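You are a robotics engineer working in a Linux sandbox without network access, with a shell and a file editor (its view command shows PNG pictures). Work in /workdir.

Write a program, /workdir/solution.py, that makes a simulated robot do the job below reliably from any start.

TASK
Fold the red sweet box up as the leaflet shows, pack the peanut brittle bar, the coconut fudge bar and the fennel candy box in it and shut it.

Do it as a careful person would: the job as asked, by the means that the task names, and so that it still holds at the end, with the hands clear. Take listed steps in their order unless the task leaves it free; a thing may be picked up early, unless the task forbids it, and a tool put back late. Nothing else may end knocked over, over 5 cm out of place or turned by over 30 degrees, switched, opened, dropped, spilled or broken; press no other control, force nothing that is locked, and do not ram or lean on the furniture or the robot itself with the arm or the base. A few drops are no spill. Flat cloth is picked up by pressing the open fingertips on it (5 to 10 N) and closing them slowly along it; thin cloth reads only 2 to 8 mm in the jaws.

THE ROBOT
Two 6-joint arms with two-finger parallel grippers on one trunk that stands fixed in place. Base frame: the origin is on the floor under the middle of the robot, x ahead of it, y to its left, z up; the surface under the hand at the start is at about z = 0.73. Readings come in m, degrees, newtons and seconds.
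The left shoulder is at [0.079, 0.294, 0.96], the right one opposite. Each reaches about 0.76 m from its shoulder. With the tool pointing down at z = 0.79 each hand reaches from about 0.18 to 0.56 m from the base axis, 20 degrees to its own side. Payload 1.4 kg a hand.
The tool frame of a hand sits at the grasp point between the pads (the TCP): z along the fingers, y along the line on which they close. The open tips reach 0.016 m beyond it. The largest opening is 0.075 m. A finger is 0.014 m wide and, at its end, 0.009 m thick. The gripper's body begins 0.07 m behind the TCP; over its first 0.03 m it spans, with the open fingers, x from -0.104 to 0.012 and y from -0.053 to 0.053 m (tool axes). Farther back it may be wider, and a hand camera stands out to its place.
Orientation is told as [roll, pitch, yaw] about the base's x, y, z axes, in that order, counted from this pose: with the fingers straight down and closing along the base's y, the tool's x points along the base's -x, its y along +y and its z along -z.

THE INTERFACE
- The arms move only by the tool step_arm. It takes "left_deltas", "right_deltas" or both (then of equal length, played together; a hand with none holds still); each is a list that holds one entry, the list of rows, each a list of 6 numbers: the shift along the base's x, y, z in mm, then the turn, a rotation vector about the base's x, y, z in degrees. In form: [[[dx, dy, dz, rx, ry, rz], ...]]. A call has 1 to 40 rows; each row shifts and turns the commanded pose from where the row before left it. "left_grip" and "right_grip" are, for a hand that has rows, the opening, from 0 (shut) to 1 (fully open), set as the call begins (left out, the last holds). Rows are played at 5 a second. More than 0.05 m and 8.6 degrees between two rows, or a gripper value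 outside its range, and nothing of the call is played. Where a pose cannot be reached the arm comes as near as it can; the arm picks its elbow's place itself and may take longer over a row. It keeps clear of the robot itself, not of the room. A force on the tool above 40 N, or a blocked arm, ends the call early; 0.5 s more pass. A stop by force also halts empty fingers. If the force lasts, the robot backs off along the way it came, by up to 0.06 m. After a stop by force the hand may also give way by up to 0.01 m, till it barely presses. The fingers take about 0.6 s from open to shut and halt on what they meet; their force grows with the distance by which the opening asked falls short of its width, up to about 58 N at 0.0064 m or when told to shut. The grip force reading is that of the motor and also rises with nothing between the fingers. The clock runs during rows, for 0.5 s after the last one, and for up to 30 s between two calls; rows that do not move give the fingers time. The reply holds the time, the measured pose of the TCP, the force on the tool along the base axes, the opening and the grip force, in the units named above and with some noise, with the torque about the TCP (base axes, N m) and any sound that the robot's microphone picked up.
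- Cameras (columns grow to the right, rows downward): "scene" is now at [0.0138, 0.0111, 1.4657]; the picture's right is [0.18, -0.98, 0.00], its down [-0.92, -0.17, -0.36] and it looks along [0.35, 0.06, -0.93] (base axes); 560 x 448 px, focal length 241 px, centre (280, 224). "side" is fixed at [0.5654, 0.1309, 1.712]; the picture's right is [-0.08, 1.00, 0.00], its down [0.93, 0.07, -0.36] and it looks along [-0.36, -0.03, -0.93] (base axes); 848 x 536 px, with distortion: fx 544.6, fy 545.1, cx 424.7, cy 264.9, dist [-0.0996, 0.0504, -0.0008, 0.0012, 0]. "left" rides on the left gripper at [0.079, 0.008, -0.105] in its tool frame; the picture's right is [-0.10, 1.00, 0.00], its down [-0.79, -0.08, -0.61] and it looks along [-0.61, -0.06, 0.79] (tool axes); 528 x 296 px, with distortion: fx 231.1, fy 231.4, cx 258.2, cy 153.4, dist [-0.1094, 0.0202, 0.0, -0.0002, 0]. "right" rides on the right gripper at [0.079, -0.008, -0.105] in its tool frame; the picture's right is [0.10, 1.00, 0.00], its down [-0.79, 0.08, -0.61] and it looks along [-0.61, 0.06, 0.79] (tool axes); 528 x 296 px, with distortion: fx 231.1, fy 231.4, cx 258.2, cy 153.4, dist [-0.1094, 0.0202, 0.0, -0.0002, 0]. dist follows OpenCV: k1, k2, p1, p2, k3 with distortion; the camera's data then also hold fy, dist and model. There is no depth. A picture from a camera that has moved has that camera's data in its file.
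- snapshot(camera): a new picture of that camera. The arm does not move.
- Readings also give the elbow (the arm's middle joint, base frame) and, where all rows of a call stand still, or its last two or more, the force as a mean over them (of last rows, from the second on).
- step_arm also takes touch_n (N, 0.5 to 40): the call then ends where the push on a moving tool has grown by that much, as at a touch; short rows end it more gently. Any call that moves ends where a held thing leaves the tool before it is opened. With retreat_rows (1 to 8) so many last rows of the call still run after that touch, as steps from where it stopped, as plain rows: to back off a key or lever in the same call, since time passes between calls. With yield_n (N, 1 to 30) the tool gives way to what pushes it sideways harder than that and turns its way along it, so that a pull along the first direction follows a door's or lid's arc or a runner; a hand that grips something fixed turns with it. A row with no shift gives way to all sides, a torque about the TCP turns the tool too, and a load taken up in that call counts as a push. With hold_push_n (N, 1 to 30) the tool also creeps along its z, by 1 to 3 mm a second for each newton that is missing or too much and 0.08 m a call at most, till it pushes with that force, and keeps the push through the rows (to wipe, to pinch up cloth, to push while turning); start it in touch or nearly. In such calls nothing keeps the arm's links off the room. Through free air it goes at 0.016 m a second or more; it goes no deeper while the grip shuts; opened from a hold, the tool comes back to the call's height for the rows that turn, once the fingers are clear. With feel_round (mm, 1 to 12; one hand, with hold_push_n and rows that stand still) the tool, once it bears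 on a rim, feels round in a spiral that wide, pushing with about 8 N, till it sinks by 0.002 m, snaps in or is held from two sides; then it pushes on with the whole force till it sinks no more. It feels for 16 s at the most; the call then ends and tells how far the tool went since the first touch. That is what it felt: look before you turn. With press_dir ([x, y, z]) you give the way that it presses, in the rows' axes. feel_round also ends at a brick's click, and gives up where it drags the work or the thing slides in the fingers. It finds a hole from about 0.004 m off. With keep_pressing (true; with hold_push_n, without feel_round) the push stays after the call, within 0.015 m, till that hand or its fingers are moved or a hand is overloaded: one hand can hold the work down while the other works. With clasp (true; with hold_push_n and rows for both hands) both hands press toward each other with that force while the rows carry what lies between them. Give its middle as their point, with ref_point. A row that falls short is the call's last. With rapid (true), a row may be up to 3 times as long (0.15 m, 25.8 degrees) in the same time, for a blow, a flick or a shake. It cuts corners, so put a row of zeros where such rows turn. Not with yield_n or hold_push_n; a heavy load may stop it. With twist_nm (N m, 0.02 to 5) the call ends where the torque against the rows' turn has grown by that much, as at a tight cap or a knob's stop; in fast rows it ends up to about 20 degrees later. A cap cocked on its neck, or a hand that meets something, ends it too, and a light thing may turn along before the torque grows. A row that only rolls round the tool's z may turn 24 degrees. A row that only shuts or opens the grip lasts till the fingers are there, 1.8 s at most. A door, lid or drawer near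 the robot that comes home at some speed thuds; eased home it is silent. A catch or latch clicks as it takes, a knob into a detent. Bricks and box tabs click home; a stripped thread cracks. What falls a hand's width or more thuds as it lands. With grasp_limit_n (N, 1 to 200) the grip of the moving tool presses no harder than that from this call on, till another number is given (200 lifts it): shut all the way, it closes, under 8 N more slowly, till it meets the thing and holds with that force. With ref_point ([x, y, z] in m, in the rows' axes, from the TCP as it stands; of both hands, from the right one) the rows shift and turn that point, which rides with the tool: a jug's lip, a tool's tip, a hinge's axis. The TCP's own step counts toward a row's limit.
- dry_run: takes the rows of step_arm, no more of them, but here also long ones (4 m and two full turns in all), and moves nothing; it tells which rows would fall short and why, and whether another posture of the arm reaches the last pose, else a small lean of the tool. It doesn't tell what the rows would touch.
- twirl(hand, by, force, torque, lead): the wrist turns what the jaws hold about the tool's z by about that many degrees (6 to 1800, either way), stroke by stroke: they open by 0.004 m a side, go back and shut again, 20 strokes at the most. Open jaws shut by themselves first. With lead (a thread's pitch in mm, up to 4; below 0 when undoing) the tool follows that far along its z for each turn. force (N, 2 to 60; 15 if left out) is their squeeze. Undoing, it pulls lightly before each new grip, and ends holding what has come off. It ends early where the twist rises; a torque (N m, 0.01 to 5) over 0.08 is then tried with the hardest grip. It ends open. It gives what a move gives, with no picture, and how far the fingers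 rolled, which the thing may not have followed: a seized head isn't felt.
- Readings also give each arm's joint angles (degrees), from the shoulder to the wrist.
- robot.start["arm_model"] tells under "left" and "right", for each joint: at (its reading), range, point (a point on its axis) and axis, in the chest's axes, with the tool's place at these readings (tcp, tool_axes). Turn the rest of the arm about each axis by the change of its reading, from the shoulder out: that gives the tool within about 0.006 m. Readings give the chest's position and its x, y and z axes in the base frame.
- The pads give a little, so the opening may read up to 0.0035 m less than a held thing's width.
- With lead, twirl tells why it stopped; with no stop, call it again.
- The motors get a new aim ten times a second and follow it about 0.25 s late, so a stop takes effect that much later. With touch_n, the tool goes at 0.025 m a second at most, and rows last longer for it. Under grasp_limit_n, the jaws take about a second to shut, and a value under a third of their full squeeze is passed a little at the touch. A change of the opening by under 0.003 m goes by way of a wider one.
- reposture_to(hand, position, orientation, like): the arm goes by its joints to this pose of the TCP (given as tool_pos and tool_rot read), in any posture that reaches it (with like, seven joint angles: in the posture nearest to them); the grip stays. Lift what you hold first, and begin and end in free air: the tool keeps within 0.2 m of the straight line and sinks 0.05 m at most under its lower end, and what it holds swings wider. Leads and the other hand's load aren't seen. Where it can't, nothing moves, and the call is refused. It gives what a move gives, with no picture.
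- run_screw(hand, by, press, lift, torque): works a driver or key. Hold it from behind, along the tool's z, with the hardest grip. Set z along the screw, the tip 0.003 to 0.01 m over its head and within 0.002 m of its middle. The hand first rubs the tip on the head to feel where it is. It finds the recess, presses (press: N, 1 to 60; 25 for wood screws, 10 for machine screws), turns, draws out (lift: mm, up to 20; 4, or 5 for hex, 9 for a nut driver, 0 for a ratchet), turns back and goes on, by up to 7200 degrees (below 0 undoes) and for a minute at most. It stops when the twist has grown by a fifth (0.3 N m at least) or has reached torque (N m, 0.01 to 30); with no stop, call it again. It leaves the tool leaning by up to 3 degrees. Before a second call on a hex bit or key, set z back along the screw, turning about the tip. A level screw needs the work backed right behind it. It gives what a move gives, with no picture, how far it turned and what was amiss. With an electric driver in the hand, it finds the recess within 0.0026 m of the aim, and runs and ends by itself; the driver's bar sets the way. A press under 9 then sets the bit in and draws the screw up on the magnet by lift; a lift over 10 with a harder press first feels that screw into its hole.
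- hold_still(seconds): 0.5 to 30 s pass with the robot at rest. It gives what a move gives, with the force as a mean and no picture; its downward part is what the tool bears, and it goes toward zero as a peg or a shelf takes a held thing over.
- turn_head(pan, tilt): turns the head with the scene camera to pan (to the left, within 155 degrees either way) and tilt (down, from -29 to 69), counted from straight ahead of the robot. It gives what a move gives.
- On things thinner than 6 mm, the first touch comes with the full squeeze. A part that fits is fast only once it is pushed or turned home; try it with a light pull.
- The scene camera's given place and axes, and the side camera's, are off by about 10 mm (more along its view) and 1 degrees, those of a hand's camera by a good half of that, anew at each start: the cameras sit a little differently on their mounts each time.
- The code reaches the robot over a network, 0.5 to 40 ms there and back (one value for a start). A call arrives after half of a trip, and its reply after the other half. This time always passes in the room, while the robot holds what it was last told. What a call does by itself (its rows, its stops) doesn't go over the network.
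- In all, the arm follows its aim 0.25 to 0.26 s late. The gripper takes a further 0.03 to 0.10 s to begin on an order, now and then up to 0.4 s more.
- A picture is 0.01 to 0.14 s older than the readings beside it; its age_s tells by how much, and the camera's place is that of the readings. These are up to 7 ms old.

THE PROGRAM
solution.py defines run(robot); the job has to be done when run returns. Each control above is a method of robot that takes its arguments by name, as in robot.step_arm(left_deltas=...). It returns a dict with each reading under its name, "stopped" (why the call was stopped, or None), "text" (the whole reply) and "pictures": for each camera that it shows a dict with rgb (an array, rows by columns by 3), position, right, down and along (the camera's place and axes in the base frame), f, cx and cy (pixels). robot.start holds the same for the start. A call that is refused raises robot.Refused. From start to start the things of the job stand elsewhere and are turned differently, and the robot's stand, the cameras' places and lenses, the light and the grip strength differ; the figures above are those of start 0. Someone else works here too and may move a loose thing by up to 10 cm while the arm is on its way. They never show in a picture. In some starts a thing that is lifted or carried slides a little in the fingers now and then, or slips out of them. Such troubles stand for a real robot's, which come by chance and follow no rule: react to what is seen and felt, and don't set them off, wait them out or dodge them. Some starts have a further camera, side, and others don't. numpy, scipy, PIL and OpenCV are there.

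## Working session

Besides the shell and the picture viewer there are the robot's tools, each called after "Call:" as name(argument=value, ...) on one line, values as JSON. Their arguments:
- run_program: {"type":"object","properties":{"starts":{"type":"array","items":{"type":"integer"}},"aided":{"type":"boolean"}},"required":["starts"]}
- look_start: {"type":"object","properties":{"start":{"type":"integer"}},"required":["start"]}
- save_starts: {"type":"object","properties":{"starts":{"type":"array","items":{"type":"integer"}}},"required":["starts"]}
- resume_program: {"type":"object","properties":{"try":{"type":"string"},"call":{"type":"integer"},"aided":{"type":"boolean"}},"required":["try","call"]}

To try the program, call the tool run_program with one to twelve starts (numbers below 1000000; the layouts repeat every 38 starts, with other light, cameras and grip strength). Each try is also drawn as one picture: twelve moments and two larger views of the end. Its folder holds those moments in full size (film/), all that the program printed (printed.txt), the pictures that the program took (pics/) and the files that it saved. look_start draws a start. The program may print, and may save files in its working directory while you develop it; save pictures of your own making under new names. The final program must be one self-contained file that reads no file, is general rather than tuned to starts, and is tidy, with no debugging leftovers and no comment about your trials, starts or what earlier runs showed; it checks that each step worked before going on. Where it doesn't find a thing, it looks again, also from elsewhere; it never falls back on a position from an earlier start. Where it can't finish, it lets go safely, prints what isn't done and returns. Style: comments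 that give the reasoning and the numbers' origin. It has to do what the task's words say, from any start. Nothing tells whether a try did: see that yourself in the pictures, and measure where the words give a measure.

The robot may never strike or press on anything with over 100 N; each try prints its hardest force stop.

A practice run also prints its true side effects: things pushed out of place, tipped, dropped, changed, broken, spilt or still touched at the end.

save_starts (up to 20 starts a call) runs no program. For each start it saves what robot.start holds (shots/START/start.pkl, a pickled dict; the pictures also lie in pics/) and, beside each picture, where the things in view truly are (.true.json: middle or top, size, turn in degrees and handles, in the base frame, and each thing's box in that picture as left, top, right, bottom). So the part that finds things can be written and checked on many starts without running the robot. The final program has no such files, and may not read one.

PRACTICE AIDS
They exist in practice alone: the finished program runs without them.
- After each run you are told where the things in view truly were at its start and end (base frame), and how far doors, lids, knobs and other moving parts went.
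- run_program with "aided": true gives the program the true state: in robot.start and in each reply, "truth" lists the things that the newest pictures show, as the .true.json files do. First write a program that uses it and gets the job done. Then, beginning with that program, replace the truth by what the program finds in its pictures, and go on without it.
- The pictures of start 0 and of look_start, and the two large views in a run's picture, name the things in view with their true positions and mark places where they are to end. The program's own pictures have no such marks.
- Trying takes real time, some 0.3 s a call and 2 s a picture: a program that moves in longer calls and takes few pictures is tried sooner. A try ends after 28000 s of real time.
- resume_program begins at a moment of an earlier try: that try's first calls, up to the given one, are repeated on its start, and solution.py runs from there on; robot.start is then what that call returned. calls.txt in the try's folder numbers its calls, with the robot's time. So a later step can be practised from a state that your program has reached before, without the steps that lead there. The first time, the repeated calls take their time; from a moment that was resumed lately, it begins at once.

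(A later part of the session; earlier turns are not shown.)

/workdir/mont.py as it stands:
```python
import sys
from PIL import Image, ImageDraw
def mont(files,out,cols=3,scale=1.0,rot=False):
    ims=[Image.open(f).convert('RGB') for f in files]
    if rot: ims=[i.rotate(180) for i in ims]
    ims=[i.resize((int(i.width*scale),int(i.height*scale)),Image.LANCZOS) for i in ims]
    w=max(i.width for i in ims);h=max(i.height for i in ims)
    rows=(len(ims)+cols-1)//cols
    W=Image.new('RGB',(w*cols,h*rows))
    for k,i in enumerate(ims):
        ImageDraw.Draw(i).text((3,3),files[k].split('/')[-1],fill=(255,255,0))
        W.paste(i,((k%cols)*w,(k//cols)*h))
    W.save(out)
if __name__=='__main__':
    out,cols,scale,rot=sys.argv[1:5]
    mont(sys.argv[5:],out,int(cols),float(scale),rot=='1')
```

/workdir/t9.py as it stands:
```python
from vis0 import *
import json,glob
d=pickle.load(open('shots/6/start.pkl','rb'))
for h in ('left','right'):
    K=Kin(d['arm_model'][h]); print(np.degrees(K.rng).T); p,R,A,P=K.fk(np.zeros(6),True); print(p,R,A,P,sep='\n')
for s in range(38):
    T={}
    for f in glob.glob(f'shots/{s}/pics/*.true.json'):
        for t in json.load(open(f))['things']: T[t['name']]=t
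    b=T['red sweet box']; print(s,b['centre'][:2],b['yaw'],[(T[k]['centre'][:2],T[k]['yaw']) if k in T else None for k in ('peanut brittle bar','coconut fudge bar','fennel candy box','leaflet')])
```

```bash
cd /workdir; cat vis0.py t7.py t8.py; cat t2.py | head -70; cat feas.py
```

```text
import numpy as np, cv2, pickle
from scipy.optimize import least_squares
from scipy.ndimage import map_coordinates
from lib0 import *
class Cam:
    def __init__(s,p):
        s.rgb=p['rgb']; s.h,s.w=s.rgb.shape[:2]
        s.f=np.array([p['f'],p.get('fy',p['f'])]); s.c=np.array([p['cx'],p['cy']])
        s.d=np.array(p.get('dist',[0]*5),float)
        R=np.array([p['right'],p['down'],p['along']]).T; U,_,V=np.linalg.svd(R); s.R=U@V; s.p=np.array(p['position'],float)
    def proj(s,X,R=None,p=None):
        R=s.R if R is None else R; p=s.p if p is None else p
        Y=(X-p)@R; z=np.maximum(Y[...,2],1e-3); x=Y[...,0]/z;y=Y[...,1]/z; r=np.minimum(x*x+y*y,4)
        k1,k2,p1,p2,k3=s.d; g=1+r*(k1+r*(k2+r*k3))
        return np.stack([x*g+2*p1*x*y+p2*(r+2*x*x),y*g+p1*(r+2*y*y)+2*p2*x*y],-1)*s.f+s.c-OFF
OFF=0.5
def boxT(t):
    a=np.radians(t['yaw']); return np.array([[np.cos(a),-np.sin(a),0],[np.sin(a),np.cos(a),0],[0,0,1]]),np.array([*t['centre'][:2],0.73])
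def rect(cam,R,p,sc=2.5,z=0.003,x0=-240,x1=240,y0=-135,y1=305):
    xs=np.arange(x0,x1,1/sc)/1000; ys=np.arange(y1,y0,-1/sc)/1000
    X=np.stack([*np.meshgrid(xs,ys),np.full((len(ys),len(xs)),z)],-1)
    uv=cam.proj(X,R,p).astype(np.float32)
    return cv2.remap(cam.rgb,uv[...,0],uv[...,1],cv2.INTER_CUBIC)
from t2 import *
def mount0(h):
    s=1 if h=='right' else -1
    a=np.array([-.6095,s*.0595,.7905]); r=np.array([s*.0975,.9952,0]); a/=np.linalg.norm(a); r-=a*(a@r); r/=np.linalg.norm(r)
    return np.c_[r,np.cross(a,r),a],np.array([.079,-s*.008,-.1047])
OUT=np.array([(3,2,15),(4,8.6,-14),(6,21,-42)],float); INN=np.array([(2,0,16),(-4,0,14),(-16,0,0),(-28,0,-13),(-50,0,-38)],float)
def fsamp(OUT,INN,w):
    P=[];T=[]
    for sy in (1,-1):
        for L,sg,ns in ((OUT,1,(12,14)),(INN,-1,(3,6,8,10))):
            L=(L/1000+(0,w/2,0))*(1,sy,1)
            for a,b,n in zip(L[:-1],L[1:],ns):
                for t in (np.arange(n)+.5)/n: P.append(a+(b-a)*t);T.append((b-a)/np.linalg.norm(b-a)*sg*sy)
        P.append((np.array([OUT[0,0],1,16])/1000+(0,w/2,0))*(1,sy,1)); T.append((0,1,0))
    return np.array(P),np.array(T,float)
def grad(c):
    a=np.sqrt(c.rgb.astype(np.float32)+4); a=cv2.GaussianBlur(a,(0,0),.8)
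    return cv2.Sobel(a,-1,1,0,scale=.125),cv2.Sobel(a,-1,0,1,scale=.125)
def look(G,q,n):
    g=[cv2.remap(x,q[...,0].astype(np.float32),q[...,1].astype(np.float32),cv2.INTER_LINEAR) for x in G]
    d=g[0]*n[:,None,0,None]+g[1]*n[:,None,1,None]
    return np.maximum(d,0).sum(-1)
def norm2(c,R,p,P,T):
    u=c.proj(P,R,p); t=c.proj(P+T*1e-3,R,p)-u; n=np.c_[t[:,1],-t[:,0]]; return u,n/np.linalg.norm(n,axis=1)[:,None]
def coarse(c,G,R,p,P,T):
    best=(0,p)
    for dz in np.arange(-.018,.0181,.003):
        p1=p+R[:,2]*dz; u,n=norm2(c,R,p1,P,T); Z=((P-p1)@R)[:,2]
        g=np.stack(np.meshgrid(*[np.arange(-.015,.0151,.001)]*2),-1).reshape(-1,2)
        sc=np.sqrt(look(G,u[:,None]-g[None]*c.f/Z[:,None,None],n)).mean(0)
        if sc.max()>best[0]: best=(sc.max(),p1+R[:,:2]@g[sc.argmax()])
    return best[1]
def meas(c,G,R,p,P,T,rng):
    u,n=norm2(c,R,p,P,T); s=np.arange(-rng,rng+.01,.25); g=look(G,u[:,None]+n[:,None]*s[None,:,None],n)
    w=np.maximum(g-.6*g.max(1,keepdims=True),0); k=g.argmax(1)
    w*=np.abs(s[None]-s[k][:,None])<2
    return u+n*((w*s).sum(1)/(w.sum(1)+1e-9))[:,None],n,(g.max(1)>.4)&(k>0)&(k<len(s)-1)
def solve(c,R0,p0,R,p,P,m,n,ok):
    f=lambda x:np.r_[((c.proj(P[ok],R0@rv(x[:3]),p0+x[3:])-m[ok])*n[ok]).sum(1),np.tile(np.r_[x[:3]/.008,x[3:]/.006]*.1,30)]
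    r=least_squares(f,np.r_[lg(R0.T@R),p-p0],loss='cauchy',f_scale=.5,x_scale=.01); return R0@rv(r.x[:3]),p0+r.x[3:],np.median(np.abs(r.fun[:-180]))
if __name__=='__main__':
    D=[]
    for s in range(38):
        d=pickle.load(open(f'shots/{s}/start.pkl','rb'))
        for h in ('left','right'):
            c=Cam(d['pictures'][h]); D.append(dict(c=c,G=grad(c),h=h,w=.075,R=mount0(h)[0],p=mount0(h)[1]))
    # start from hand-read pixels of one picture
    s=pickle.load(open('runs/004_start6/shot023_right.pkl','rb')); c=Cam(s['pic']); R,p=mount0('right'); p=p+(0,.004,0)
    ims=[]
    for it,rng in enumerate((6,5,4,3,3,2.5,2.5,2.5,2.5,2.5)):
        P,T=fsamp(OUT,INN,.075)
        for d in D:
            if it in (0,2): d['p']=coarse(d['c'],d['G'],*mount0(d['h']),P,T); d['R']=mount0(d['h'])[0]
            d['m']=meas(d['c'],d['G'],d['R'],d['p'],P,T,rng); d['R'],d['p'],d['e']=solve(d['c'],*mount0(d['h']),d['R'],d['p'],P,*d['m'])
        wm=np.mean([lg(d['R']@mount0(d['h'])[0].T) for d in D],0)*(0,1,0); Q=rv(-wm)
        mean=np.mean([Q@d['p']-mount0(d['h'])[1] for d in D],0)*(1,0,1)
        for d in D: d['R']=Q@d['R']; d['p']=Q@d['p']-mean
        dp=np.array([d['p']-mount0(d['h'])[1] for d in D])
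        def unpack(x):
            A=np.r_[OUT,INN].copy(); A[:,:2]=x.reshape(-1,2); return A[:3],A[3:]
        x0=np.r_[OUT,INN][:,:2].ravel()
        def f(x):
            P,_=fsamp(*unpack(x),.075)
            return np.concatenate([((d['c'].proj(P,d['R'],d['p'])-d['m'][0])*d['m'][1]).sum(1)[d['m'][2]] for d in D]+[(x-x0)*.3])
        OUT,INN=unpack(least_squares(f,x0,loss='soft_l1',f_scale=.5,max_nfev=12).x); print(np.degrees(wm))
        print(it,np.median([d['e'] for d in D]),max(d['e'] for d in D),mean*1000,dp.std(0)*1000,np.degrees(np.std([lg(mount0(d['h'])[0].T@d['R']) for d in D],0))); print(np.round(OUT,1).tolist(),np.round(INN,1).tolist())
    P,T=fsamp(OUT,INN,.075)
    for d in D[10:18]:
        im=cv2.resize(np.clip(d['c'].rgb*1.8,0,255).astype(np.uint8),None,fx=2,fy=2)
        for u in d['c'].proj(P,d['R'],d['p']): cv2.circle(im,tuple(int(v) for v in (u+.5)*2),1,(255,255,0),-1)
        ims.append(im[200:,150:900])
    cv2.imwrite('v/a.png',np.vstack([np.hstack(ims[i:i+2]) for i in range(0,8,2)])[...,::-1])
    print(np.round((D[12]['p']-mount0('left')[1])*1000,1),np.round((D[13]['p']-mount0('right')[1])*1000,1))
from t7 import *
OUT=np.array([(4.2,3.3,15),(6.4,6.8,-14),(6,19.1,-42)]); INN=np.array([(2,0.1,15.1),(-5.2,-.3,14),(-18.7,0,0),(-30.4,.8,-13),(-52.2,2.1,-38)])
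def fit_mount(c,h,w=.075):
    P,T=fsamp(OUT,INN,w); k=T[:,1]!=1; P=P[k];T=T[k]; G=grad(c); R,p0=mount0(h); p=coarse(c,G,R,p0,P,T)
    for rng in (4,3,2.5): R,p,e=solve(c,*mount0(h),R,p,P,*meas(c,G,R,p,P,T,rng))
    return R,p
def boxT2(tr):
    t=tr['red sweet box']; c=np.array(t['centre'][:2]); a=np.radians(t['yaw'])
    G={'back wall':(0,91.5),'front wall':(0,-91.4),'left inner wall':(-197.1,0),'right inner wall':(197.1,0),'left outer wall':(-126,0),'right outer wall':(126,0),'left wall top':(-161.8,0),'right wall top':(161.8,0),'red sweet box':(0,0),'lid':(0,181.3),'right front ear':(116.3,-90.1),'left front ear':(-116.3,-90.1),'right back ear':(116.3,90.1),'left back ear':(-116.3,90.1)}
    A=np.array([complex(*G[k])/1000 for k in G if k in tr and abs(tr[k].get('now',0))<2]);B=np.array([complex(*tr[k]['centre'][:2]) for k in G if k in tr and abs(tr[k].get('now',0))<2])
    z=((A-A.mean()).conj()*(B-B.mean())).sum(); z/=abs(z); c=B.mean()-z*A.mean()
    return rv([0,0,np.angle(z)]),np.array([c.real,c.imag,.73])
if __name__=='__main__':
    d=pickle.load(open('shots/6/start.pkl','rb')); P,N,I=samples(V)
    for h,fs in (('right',sorted(glob.glob('runs/004_start6/shot*_right.pkl'))[:13]+sorted(glob.glob('runs/006_start6/shot*_right.pkl'))),('left',['runs/004_start6/shot037_left.pkl','runs/007_start6/shot002_left.pkl']+sorted(glob.glob('runs/008_start6/shot*_left.pkl'))+['runs/005_start6/shot012_left.pkl'])):
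        K=Kin(d['arm_model'][h]); Rm,pm=fit_mount(Cam(d['pictures'][h]),h); print(pm-mount0(h)[1])
        for f in fs:
            s=pickle.load(open(f,'rb')); c=Cam(s['pic']); Rb,pb=boxT2(s['truth']); r=s['read']
            R,p,n,e=fit(c,Rb.T@c.R,Rb.T@(c.p-pb),P,N); Rt=Rb@R@Rm.T; pt=Rb@p+pb-Rt@pm
            q=np.radians(np.array(r[h+'_joint angles'])[[0,1,3,4,5,6]]); q=K.ik(np.array(r[h+'_tool_pos']),rpy(r[h+'_tool_rot']),q)[0]
            K.rng[3]*=1.2; q1=K.ik(pt,Rt,q)[0]; K.rng[3]/=1.2
            print(f[5:8],f[-13:-10],n,np.round(np.degrees(q)),'dq',np.round(np.degrees(q1-q),2),'dp',np.round((pt-r[h+'_tool_pos'])*1000,1),np.round(np.degrees(lg(Rt@rpy(r[h+'_tool_rot']).T)),1),'Fz',r[h+'_force'][2])
from vis0 import *
import glob,json
# right half outline, from the tuck flap's middle to the front wall's middle
V=np.array([(60,297.3),(69,294.8),(75.8,288),(78.3,279),(78.3,240),(83.5,238.5),(83.5,231.5),(138.5,212.5),(138.5,175),(124,153.5),(108,137.5),(95,129.5),(84,127),
 (90,122.5),(123,119.5),(145.3,106),(145.3,65.5),(142,62.8),(90,62.8),(93.3,60.3),(159.7,60.3),(159.7,56),(228.5,54),(228.5,-54),(159.7,-56),(159.7,-60.3),(93.3,-60.3),
 (90,-62.8),(142,-62.8),(145.3,-65.5),(145.3,-106),(123,-119.5),(90,-123),(11,-124)],float)
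skip={18,19,17,25,26,27,12,4,20,24,5}
def samples(V):
    P=[];N=[];I=[];W=[]
    for sx in (1,-1):
        U=V*(sx,1)
        segs=[(U[i],U[i+1],i) for i in range(len(U)-1) if i not in skip]+[(U[0]*(0,1),U[0],-1)]
        for a,b,i in segs:
            L=np.linalg.norm(b-a); n=max(1,int(L/4)); 
            for t in (np.arange(n)+.5)/n:
                p=a+(b-a)*t
                if i==22 and 15<abs(p[1])<46: continue
                if L>15 and min(t,1-t)*L<2: continue
                P.append(p);d=(b-a)/L;N.append(sx*np.array([-d[1],d[0]]));I.append(i)
    P=np.array(P)/1000;return np.c_[P,np.full(len(P),.003)],np.c_[N,np.zeros(len(P))],np.array(I)
def red(rgb):
    a=rgb.astype(np.float32); return a[...,0]-1.1*a[...,1]
def measure(c,F,R,p,P,N,rng):
    u=c.proj(P,R,p); T=np.c_[N[:,1],-N[:,0],N[:,2]]; t=c.proj(P+T*1e-3,R,p)-u; n=np.c_[-t[:,1],t[:,0]]; n/=np.linalg.norm(n,axis=1)[:,None]+1e-9
    n*=np.sign(((c.proj(P+N*1e-3,R,p)-u)*n).sum(1))[:,None]
    s=np.arange(-rng-3,rng+3.01,.5); q=u[:,None]+n[:,None]*s[None,:,None]
    pr=cv2.remap(F,q[...,0].astype(np.float32),q[...,1].astype(np.float32),cv2.INTER_LINEAR,borderMode=cv2.BORDER_REPLICATE)
    G=cv2.remap(c.rgb[...,1].astype(np.float32),q[...,0].astype(np.float32),q[...,1].astype(np.float32),cv2.INTER_LINEAR)
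    g=(pr[:,4:-8]-pr[:,8:-4]); ss=s[6:-6]
    a=pr[:,:-12]; b=pr[:,12:]
    sc=np.where((a>15)&(b<0.25*a)&(G[:,12:]>0.8*G[:,:-12]),g/np.maximum(a,15),0)*np.exp(-(ss/rng)**2/2)
    k=sc.argmax(1); i=np.arange(len(k)); kk=np.clip(k,1,len(ss)-2)
    y0,y1,y2=g[i,kk-1],g[i,kk],g[i,kk+1]; off=np.clip(.5*(y0-y2)/np.minimum(y0-2*y1+y2,-1e-6),-1,1)
    m=u+n*(ss[kk]+.5*off)[:,None]
    ok=(sc[i,k]>0.2)&(m[:,0]>4)&(m[:,0]<c.w-5)&(m[:,1]>4)&(m[:,1]<c.h-5)&(((P-p)@R)[:,2]>.02)
    return m,n,ok
def fit(c,R,p,P,N,rngs=(25,20,12,8,4,2,2)):
    F=red(c.rgb)
    for rng in rngs:
        m,n,ok=measure(c,F,R,p,P,N,rng)
        f=lambda x:np.r_[((c.proj(P[ok],R@rv(x[:3]),p+x[3:])-m[ok])*n[ok]).sum(1),x[:3]*rng*3,x[3:]*rng*10]
        r=least_squares(f,np.zeros(6),loss='cauchy',f_scale=max(.4,rng/5),x_scale=.01); R=R@rv(r.x[:3]);p=p+r.x[3:]
    return R,p,ok.sum(),np.median(np.abs(r.fun))
if __name__=='__main__':
    P,N,I=samples(V); out=[]
    for f in sorted(glob.glob('runs/004_start6/shot*_right.pkl'))[:13]+['runs/004_start6/shot037_left.pkl']:
        s=pickle.load(open(f,'rb')); c=Cam(s['pic']); Rb,pb=boxT(s['truth']['red sweet box'])
        R,p,n,e=fit(c,Rb.T@c.R,Rb.T@(c.p-pb),P,N); print(f[-17:],n,round(e,2),np.round((Rb@p+pb-c.p)*1000,1),np.round(np.degrees(lg(Rb@R@c.R.T)),1)); out.append((c,R,p))
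    for s in (1,3,4,5,6,9,10,11,16,22,23):
        c=Cam(pickle.load(open(f'shots/{s}/start.pkl','rb'))['pictures']['scene']); Rb,pb=boxT([t for t in json.load(open(f'shots/{s}/pics/000_scene.true.json'))['things'] if t['name']=='red sweet box'][0])
        R,p,n,e=fit(c,Rb.T@c.R,Rb.T@(c.p-pb),P,N); print(s,n,round(e,2),np.round((Rb@p+pb-c.p)*1000,1),np.round(np.degrees(lg(Rb@R@c.R.T)),1)); out.append((c,R,p))
    pickle.dump(out,open('v/fits.pkl','wb'))
    acc=[]
    for c,R,p in out:
        xs=np.arange(0,240,.25)/1000; ys=np.arange(305,-135,-.25)/1000
        for sx in (1,-1):
            X=np.stack([*np.meshgrid(xs*sx,ys),np.full((len(ys),len(xs)),.003)],-1); uv=c.proj(X,R,p).astype(np.float32)
            im=cv2.remap(c.rgb,uv[...,0],uv[...,1],cv2.INTER_CUBIC).astype(np.float32)
            res=(c.f[0]/np.linalg.norm(X-p,axis=2)/1000)*(p[2]/np.linalg.norm(X-p,axis=2))**.5
            w=cv2.erode((im.max(2)>55).astype(np.uint8),np.ones((3,3)))*.999+.001
            w=w*res**4*(im.max(2)>0)
            acc=[acc[0]+im*w[...,None],acc[1]+w] if acc else [im*w[...,None],w]
    im=np.clip(acc[0]/(acc[1][...,None]+1e-9)*1.7,0,255).astype(np.uint8); np.save('v/avg.npy',im)
    for v in V: cv2.circle(im,(int(v[0]*4),int((305-v[1])*4)),2,(255,255,0),-1)
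    cv2.imwrite('v/a.png',im[...,::-1])
from plan import *
LO=np.array([-148,-88,25,-88,2,-118.]); HI=np.array([173,118,175,88,178,118.])
def ikv(h,p,R):
    sg=1 if h=='right' else -1; x,y,z=R[...,0],R[...,1],R[...,2]; w=p-.044*x-.1663*z-(.06,-.3*sg,.96); b=np.arctan2(w[...,1],w[...,0]); o=0*b
    r=np.stack([np.cos(b),np.sin(b),o],-1); l=np.stack([-np.sin(b),np.cos(b),o],-1); dot=lambda a,b:(a*b).sum(-1)
    th=np.arctan2(dot(z,r),z[...,2])%(2*np.pi); e1=np.cos(th)[...,None]*r-np.stack([o,o,np.sin(th)],-1); u0=np.hypot(w[...,0],w[...,1])-.02-.074*np.sin(th); u1=w[...,2]-.074*np.cos(th)
    a,f=.264,np.hypot(.06,.245); c=(u0*u0+u1*u1-a*a-f*f)/(2*a*f); e=np.arccos(np.clip(c,-1,1)); q2=np.arctan2(u0,u1)-np.arctan2(f*np.sin(e),a+f*np.cos(e)); q3=e+np.arctan2(.06,.245)
    return np.stack([sg*b,q2,np.where(c<1,q3,-c),th-q2-q3,np.arccos(np.clip(sg*dot(z,l),-1,1)),sg*np.arctan2(-dot(e1,y),dot(e1,x))],-1)/DEG
SPH=np.array([(-45,0,-85,58),(-45,0,-125,52),(-44,0,-166,52),(75,0,-115,28),(0,0,5,12),(-25,0,-40,35)],float)*MM
def beam(p,R):
    c=p[...,None,:]+np.einsum('...ij,kj->...ki',R,SPH[:,:3]); e=np.maximum((-1,-.42,.825)-c,c-(.165,.42,.9))
    return (np.linalg.norm(np.maximum(e,0),axis=-1)+np.minimum(e.max(-1),0)-SPH[:,3]).min(-1)/MM
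def score(h,poses,X,Y,D):
    X,Y,D=np.broadcast_arrays(*[np.asarray(v,float) for v in (X,Y,D)]); a=(D-90)*DEG; o=0*a
    Rb=np.stack([np.stack([np.cos(a),-np.sin(a),o],-1),np.stack([np.sin(a),np.cos(a),o],-1),np.stack([o,o,o+1],-1)],-2); pb=np.stack([X,Y,o+TABLE],-1); M=[]
    for p,R in poses:
        P=pb+Rb@(p*MM); Rw=Rb@R; q=ikv(h,P,Rw); M.append(np.concatenate([np.minimum(q-LO,HI-q),beam(P,Rw)[...,None]/2],-1))
    M=np.min(M,0); return M.min(-1),M.argmin(-1)
def table(h,poses,xs=(.32,.36,.40,.44,.48),ys=(-.2,-.1,0),ds=(-60,-45,-30,-15,0,15,30),tag=''):
    print(tag,h,'| cols: dir',ds,'for y',ys)
    for x in xs:
        s=f'{x:.2f}'
        for y in ys:
            m,k=score(h,poses,x,y,np.array(ds)); s+=' |'+''.join(f'{a:3.0f}' if a>=1 else '  '+'abcdefB'[b] for a,b in zip(m,k))
        print(s)
def pinch(panel,ang,tip,pitch,flip=1,s=(0,1),out=(1,0)):
    """hand in the panel's plane; s = in-plane direction to the free edge, leaning by pitch toward out"""
    z=-(cos(pitch)*np.array([*s,0.])+sin(pitch)*np.array([*out,0.]))
    return on(panel,ang,(*tip,1.5),z,(0,0,flip))
```

```bash
cd /workdir; python3 t9.py; cat t30.py; ls v | head -50; ls runs/086_start3 runs/009_start3 | head -60; cat lib0.py | head -60
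```

```text
[[-148.  -88.    2.  -88.    2. -118.]
 [ 173.  118.  175.   88.  178.  118.]]
[0.0641 0.1337 1.543 ]
[[ 1.      0.0001  0.0001]
 [ 0.0001 -0.     -1.    ]
 [-0.0001  1.     -0.    ]]
[[ 0.      0.     -1.    ]
 [-0.0001  1.      0.    ]
 [-0.0001  1.      0.    ]
 [-0.0001  1.     -0.    ]
 [-1.     -0.0001  0.0001]
 [-0.0001  1.      0.0001]]
[[ 0.06    0.3     0.9191]
 [ 0.08    0.2999  0.96  ]
 [ 0.08    0.3     1.224 ]
 [ 0.02    0.3     1.469 ]
 [-0.0195  0.3001  1.543 ]
 [ 0.0201  0.2647  1.543 ]]
[[-148.  -88.    2.  -88.    2. -118.]
 [ 173.  118.  175.   88.  178.  118.]]
[ 0.0639 -0.1337  1.543 ]
[[ 1.      0.0001 -0.0001]
 [ 0.0001  0.      1.    ]
 [ 0.0001 -1.      0.    ]]
[[ 0.      0.      1.    ]
 [-0.0001  1.      0.    ]
 [-0.0001  1.      0.    ]
 [-0.0001  1.      0.    ]
 [ 1.      0.0001  0.    ]
 [-0.0001  1.      0.    ]]
[[ 0.06   -0.3     0.9191]
 [ 0.08   -0.3     0.96  ]
 [ 0.0799 -0.3     1.224 ]
 [ 0.0199 -0.2999  1.469 ]
 [-0.0196 -0.3     1.543 ]
 [ 0.0199 -0.2647  1.543 ]]
0 [0.247, -0.122] -100.0 [([0.206, 0.163], -84.0), ([0.42, 0.113], -56.0), ([0.379, 0.225], -71.0), ([0.583, 0.267], -88.0)]
1 [0.456, -0.069] -76.0 [([0.261, 0.199], -105.0), ([0.339, 0.389], -101.0), ([0.439, 0.285], -140.0), None]
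2 [0.505, -0.052] 159.0 [([0.349, 0.366], -34.0), ([0.272, 0.193], -114.0), ([0.436, 0.214], -57.0), None]
3 [0.414, -0.085] -94.0 [([0.222, 0.152], 72.0), ([0.377, 0.342], -89.0), ([0.375, 0.215], -135.0), None]
4 [0.403, -0.138] -89.0 [([0.308, 0.374], -29.0), ([0.289, 0.129], -121.0), ([0.478, 0.231], 145.0), ([0.653, 0.242], -88.0)]
5 [0.512, -0.105] 142.0 [([0.492, 0.216], -2.0), ([0.337, 0.238], -100.0), ([0.318, 0.126], 65.0), None]
6 [0.402, -0.125] -92.0 [([0.309, 0.16], -101.0), ([0.414, 0.204], -159.0), ([0.538, 0.208], 126.0), None]
7 [0.343, -0.135] -91.0 [([0.203, 0.191], -147.0), ([0.346, 0.244], 168.0), ([0.417, 0.146], 170.0), None]
8 [0.321, -0.199] -71.0 [([0.262, 0.305], -120.0), ([0.265, 0.11], -81.0), ([0.393, 0.089], -32.0), ([0.632, 0.225], -93.0)]
9 [0.312, -0.024] -103.0 [([0.349, 0.37], -179.0), ([0.375, 0.249], 128.0), ([0.477, 0.155], 179.0), None]
10 [0.431, -0.156] -144.0 [([0.542, 0.28], 39.0), ([0.462, 0.151], 154.0), ([0.372, 0.057], -1.0), None]
11 [0.453, -0.064] -142.0 [([0.55, 0.183], -80.0), ([0.39, 0.297], 84.0), ([0.354, 0.189], 141.0), None]
12 [0.436, 0.049] -121.0 [([0.407, 0.45], 22.0), ([0.398, 0.278], 0.0), ([0.527, 0.331], 124.0), None]
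13 [0.435, -0.162] -104.0 [([0.354, 0.42], 77.0), ([0.488, 0.166], 13.0), ([0.345, 0.15], 67.0), None]
14 [0.41, -0.115] -84.0 [([0.358, 0.211], 171.0), ([0.449, 0.366], 180.0), ([0.485, 0.216], 179.0), None]
15 [0.394, -0.178] -111.0 [([0.336, 0.118], -60.0), ([0.312, 0.346], -136.0), ([0.424, 0.242], 156.0), None]
16 [0.456, 0.156] -46.0 [([0.291, 0.381], -171.0), ([0.228, 0.497], 135.0), ([0.454, 0.404], -91.0), ([0.451, 0.634], -47.0)]
17 [0.245, -0.218] -114.0 [([0.264, 0.109], 169.0), ([0.261, 0.292], -45.0), ([0.369, 0.167], -100.0), ([0.594, 0.259], -91.0)]
18 [0.356, -0.171] -120.0 [([0.268, 0.302], -105.0), ([0.267, 0.169], 51.0), ([0.382, 0.156], 67.0), ([0.57, 0.258], -96.0)]
19 [0.317, -0.093] -103.0 [([0.324, 0.267], 98.0), ([0.315, 0.374], 20.0), ([0.46, 0.127], 134.0), ([0.631, 0.262], -95.0)]
20 [0.444, -0.146] -87.0 [([0.378, 0.353], 159.0), ([0.24, 0.274], 48.0), ([0.28, 0.082], 91.0), ([0.639, 0.305], -90.0)]
21 [0.3, -0.134] -103.0 [([0.227, 0.296], -37.0), ([0.391, 0.133], 146.0), ([0.354, 0.319], 103.0), None]
22 [0.444, 0.16] -60.0 [([0.255, 0.281], 128.0), ([0.234, 0.476], 177.0), ([0.427, 0.433], -23.0), ([0.475, 0.637], -44.0)]
23 [0.423, -0.038] 140.0 [([0.302, 0.228], 75.0), ([0.418, 0.206], -140.0), ([0.541, 0.126], 113.0), None]
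24 [0.355, -0.199] -99.0 [([0.247, 0.108], 180.0), ([0.408, 0.137], -114.0), ([0.3, 0.302], -102.0), None]
25 [0.342, -0.135] -98.0 [([0.292, 0.246], 41.0), ([0.424, 0.168], -54.0), ([0.529, 0.174], 152.0), ([0.689, 0.255], -90.0)]
26 [0.446, -0.172] -117.0 [([0.496, 0.246], 90.0), ([0.623, 0.054], -163.0), ([0.385, 0.083], 30.0), None]
27 [0.411, -0.138] -109.0 [([0.473, 0.325], -18.0), ([0.377, 0.281], -87.0), ([0.525, 0.228], -170.0), None]
28 [0.311, -0.212] 145.0 [([0.482, 0.038], 17.0), ([0.561, 0.132], 156.0), ([0.566, -0.027], 131.0), None]
29 [0.422, -0.118] -94.0 [([0.376, 0.279], -89.0), ([0.517, 0.198], -96.0), ([0.589, 0.071], 132.0), None]
30 [0.321, -0.125] -105.0 [([0.39, 0.217], 142.0), ([0.514, 0.274], -136.0), ([0.498, 0.118], 114.0), None]
31 [0.321, -0.17] -142.0 [([0.554, -0.147], 176.0), ([0.441, 0.083], 27.0), ([0.644, 0.014], -79.0), None]
32 [0.33, -0.122] -118.0 [([0.329, 0.147], 38.0), ([0.455, 0.272], -111.0), ([0.442, 0.161], 31.0), None]
33 [0.365, -0.169] -90.0 [([0.238, 0.175], 135.0), ([0.355, 0.248], 115.0), ([0.454, 0.126], -75.0), None]
34 [0.357, -0.248] -130.0 [([0.554, 0.152], 41.0), ([0.472, 0.006], 157.0), ([0.643, 0.044], 167.0), None]
35 [0.249, -0.147] -88.0 [([0.268, 0.307], 127.0), ([0.386, 0.229], 60.0), ([0.346, 0.09], -142.0), None]
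36 [0.453, -0.186] -111.0 [([0.4, 0.227], 3.0), ([0.508, 0.149], -158.0), ([0.574, 0.288], 82.0), None]
37 [0.399, -0.08] -84.0 [([0.466, 0.299], -151.0), ([0.385, 0.192], 8.0), ([0.536, 0.144], 111.0), None]
import pickle,numpy as np,json,cv2
from vis0 import Cam
np.set_printoptions(precision=2,suppress=True,linewidth=190)
ims=[]
for s in range(38):
    d=pickle.load(open(f'shots/{s}/start.pkl','rb')); P=d['pictures']
    print(s,'head' if 'head pan, tilt' in d else '    ',*[(k,P[k]['position'].round(2).tolist(),round(P[k]['f']),P[k]['rgb'].shape[1]) for k in ('scene','side') if k in P],round(P['left']['f']),P['left']['rgb'].shape[:2])
    c=Cam(P['scene']); X=np.stack([*np.meshgrid(np.arange(.95,0,-.005),np.arange(.7,-.7,-.005),indexing='ij'),np.full((190,280),.73)],-1)
    u=c.proj(X).astype(np.float32); im=cv2.remap(c.rgb,u[...,0],u[...,1],cv2.INTER_LINEAR); im=np.clip(im*1.5,0,255).astype(np.uint8)
    for x in (.2,.4,.6,.8):
        for y in (-.4,-.2,0,.2,.4): cv2.circle(im,(int((.7-y)*200),int((.95-x)*200)),1,(0,255,255),-1)
    cv2.putText(im,str(s),(2,14),0,.5,(255,255,0)); ims.append(im)
ims+=[ims[0]*0]*4
cv2.imwrite('v/m.png',np.vstack([np.hstack(ims[i:i+7]) for i in range(0,42,7)])[...,::-1])
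a.png
avg.npy
b.png
cal.pkl
cal18.pkl
dry.pkl
fits.pkl
keep.npy
m.png
m0.png
m1.png
s0.png
s1.png
runs/009_start3:
calls.txt
film
film.png
p003_right.png
p005_right.png
p007_right.png
p009_right.png
p011_right.png
p013_right.png
p015_right.png
p017_right.png
p019_right.png
p021_right.png
p023_right.png
p025_right.png
p027_right.png
p029_right.png
p031_right.png
p033_right.png
p035_right.png
p037_right.png
p039_right.png
p041_right.png
p043_right.png
p045_right.png
p047_right.png
p049_right.png
p052_left.png
p054_left.png
p056_left.png
p058_left.png
p060_left.png
p062_left.png
p064_left.png
p066_left.png
p068_left.png
p070_left.png
p072_left.png
p074_left.png
p076_left.png
p078_left.png
p080_left.png
p082_left.png
p084_left.png
p086_left.png
p088_left.png
p090_left.png
p092_left.png
p094_left.png
p096_left.png
p098_left.png
pics
printed.txt
shot003_right.pkl
shot005_right.pkl
shot007_right.pkl
shot009_right.pkl
shot011_right.pkl
shot013_right.pkl
import numpy as np, time, os, pickle, cv2
from scipy.spatial.transform import Rotation as Rot
np.set_printoptions(precision=4,suppress=True,linewidth=170)
R0=np.diag([-1.,1,-1])
def rpy(r): return Rot.from_euler('xyz',r,degrees=True).as_matrix()@R0
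def torpy(R): return Rot.from_matrix(R@R0).as_euler('xyz',degrees=True)
def rv(v): return Rot.from_rotvec(v).as_matrix()
def lg(R): return Rot.from_matrix(R).as_rotvec()
class Kin:
    def __init__(s,m,chest=(0,0,0.96)):
        k=[0,1,3,4,5,6]
        s.at=np.radians(np.array(m['at'])[k]); s.rng=np.radians(np.array(m['range'])[k])
        s.pt=np.array(m['point'])[k]+chest; s.ax=np.array(m['axis'])[k]; s.ax/=np.linalg.norm(s.ax,axis=1)[:,None]
        s.tcp=np.array(m['tcp'])+chest; U,_,V=np.linalg.svd(np.array(m['tool_axes']).T); s.R=U@V
    def fk(s,q,full=False):
        R=np.eye(3);t=np.zeros(3);A=[];P=[]
        for i in range(6):
            A.append(R@s.ax[i]);P.append(R@s.pt[i]+t)
            r=cv2.Rodrigues(s.ax[i]*(q[i]-s.at[i]))[0]
            t=t+R@(s.pt[i]-r@s.pt[i]);R=R@r
        p=R@s.tcp+t
        if full: return p,R@s.R,np.array(A),np.array(P)
        return p,R@s.R
    def ik(s,p,R,q=None,n=40):
        q=s.at.copy() if q is None else q.copy()
        for _ in range(n):
            p1,R1,A,P=s.fk(q,True)
            e=np.r_[p-p1,0.2*cv2.Rodrigues(R@R1.T)[0].ravel()]
            if np.abs(e).max()<1e-5: break
            J=np.r_[np.cross(A,p1-P).T,0.2*A.T]
            d=J.T@np.linalg.solve(J@J.T+1e-5*np.eye(6),e)
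            d*=min(1,0.4/max(1e-9,np.abs(d).max()))
            q=np.clip(q+d,s.rng[:,0],s.rng[:,1])
        return q,np.linalg.norm(e)
class Bot:
    def __init__(s,robot,resume=None):
        s.r=robot
        if resume:
            s.__dict__.update(pickle.load(open(resume,'rb'))); return
        st=robot.start; s.last=st; s.n=0; s.shots=[]
        s.kin={h:Kin(st['arm_model'][h]) for h in ('left','right')}
        s.cmd={h:(np.array(st[h+'_tool_pos']),rpy(st[h+'_tool_rot'])) for h in ('left','right')}
        s.truth={}; s.take(st)
    def take(s,r):
        for t in r.get('truth',[]) or []: s.truth[t['name'].replace('red sweet box ','')]=t
    def save(s):
        pickle.dump({k:v for k,v in s.__dict__.items() if k!='r'},open(f'state{s.n}.pkl','wb')); print('checkpoint',s.n)
    def meas(s,h): return np.array(s.last[h+'_tool_pos']),rpy(s.last[h+'_tool_rot'])
    def q(s,h): return np.radians(np.array(s.last[h+'_joint angles'])[[0,1,3,4,5,6]])
    def rows(s,h,way,step,astep):
        p,R=s.cmd[h]; out=[]
        for p1,R1 in way:
            R1=R if R1 is None else R1; p1=np.array(p1,float)
            w=np.degrees(lg(R1@R.T)); n=max(1,int(np.ceil(max(np.linalg.norm(p1-p)/step,np.linalg.norm(w)/astep))))
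            out+=[list(np.r_[(p1-p)*1000/n,w/n])]*n; p,R=p1,R1
        s.cmd[h]=(p,R); return out
    def go(s,left=None,right=None,step=0.03,astep=8,wait=0,**kw):
        rows={h:s.rows(h,w if isinstance(w,list) else [w],step,astep) for h,w in (('left',left),('right',right)) if w is not None}
        n=max(len(v) for v in rows.values())+wait
        for h in rows: rows[h]+=[[0.]*6]*(n-len(rows[h]))
```

```bash
cd /workdir; python3 mont.py v/m.png 2 1 0 shots/3/pics/000_left.png shots/3/pics/000_right.png shots/3/pics/000_scene.png shots/3/pics/000_side.png; cat shots/3/pics/000_left.true.json | head -c 1500; python3 -c "
import pickle
d=pickle.load(open('shots/3/start.pkl','rb'))
print([k for k in d]); print({k:v for k,v in d['pictures']['left'].items() if k!='rgb'})
"
```

```text
{"time_s": 0.0, "things": [{"name": "red sweet box", "centre": [0.414, -0.085, 0.731], "size": [0.186, 0.118, 0.003], "yaw": -94.0, "tilt": 0, "foot_top_z": [0.73, 0.733], "box": [69, 100, 172, 158]}, {"name": "peanut brittle bar", "centre": [0.222, 0.152, 0.738], "size": [0.105, 0.042, 0.016], "yaw": 72.0, "tilt": 0, "foot_top_z": [0.73, 0.746], "box": [158, -17, 235, 22]}, {"name": "red sweet box inside", "top": [0.418, -0.085, 0.733], "size": [0.142, 0.091], "yaw": -94.0}, {"name": "coconut fudge bar", "centre": [0.377, 0.342, 0.738], "size": [0.09, 0.044, 0.017], "yaw": -89.0, "tilt": 0, "foot_top_z": [0.73, 0.747], "box": [305, 63, 365, 102]}, {"name": "fennel candy box", "centre": [0.375, 0.215, 0.739], "size": [0.07, 0.046, 0.018], "yaw": -135.0, "tilt": 0, "foot_top_z": [0.73, 0.748], "box": [235, 68, 284, 115]}, {"name": "red sweet box front wall", "centre": [0.323, -0.079, 0.731], "moves": "turns", "axis": [0.07, 1.0, 0.0], "pivot": [0.355, -0.081, 0.731], "now": 0.0, "shut_open":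 [90.0, 0.0], "box": [53, 66, 150, 112]}, {"name": "red sweet box right front ear", "centre": [0.316, -0.195, 0.731], "handles": [[0.318, -0.216, 0.731]], "moves": "turns", "axis": [-1.0, 0.07, 0.0], "pivot": [0.315, -0.168, 0.731], "now": -0.0, "shut_open": [90.0, 0.0], "box": [37, 81, 71, 113]}, {"name": "red sweet box left front ear", "centre": [0.332, 0.037, 0.731], "handles": [[0.337, 0.058, 0.731]], "moves": "turns", "axis": [1.0, -0.07, 0.0], "pivot": [0.328, 0.011, 0.731], "now": -0['stopped', 'text', 'clock', 'left_tool_pos', 'left_tool_rot', 'left_force', 'left_torque', 'left_gripper_width', 'left_finger_force', 'left_joint angles', 'left_elbow', 'right_tool_pos', 'right_tool_rot', 'right_force', 'right_torque', 'right_gripper_width', 'right_finger_force', 'right_joint angles', 'right_elbow', 'chest position', 'chest axes', 'pictures', 'arm_model']
{'position': array([0.2337, 0.2473, 1.105 ]), 'right': array([ 0.0984,  0.9952, -0.0037]), 'down': array([ 0.7841, -0.0753,  0.6161]), 'along': array([ 0.6128, -0.0635, -0.7877]), 'f': 231.1, 'cx': 258.2, 'cy': 153.4, 'fy': 231.4, 'dist': array([-0.1094,  0.0202,  0.    , -0.0002,  0.    ]), 'model': 'radial', 'age_s': 0.051}
```

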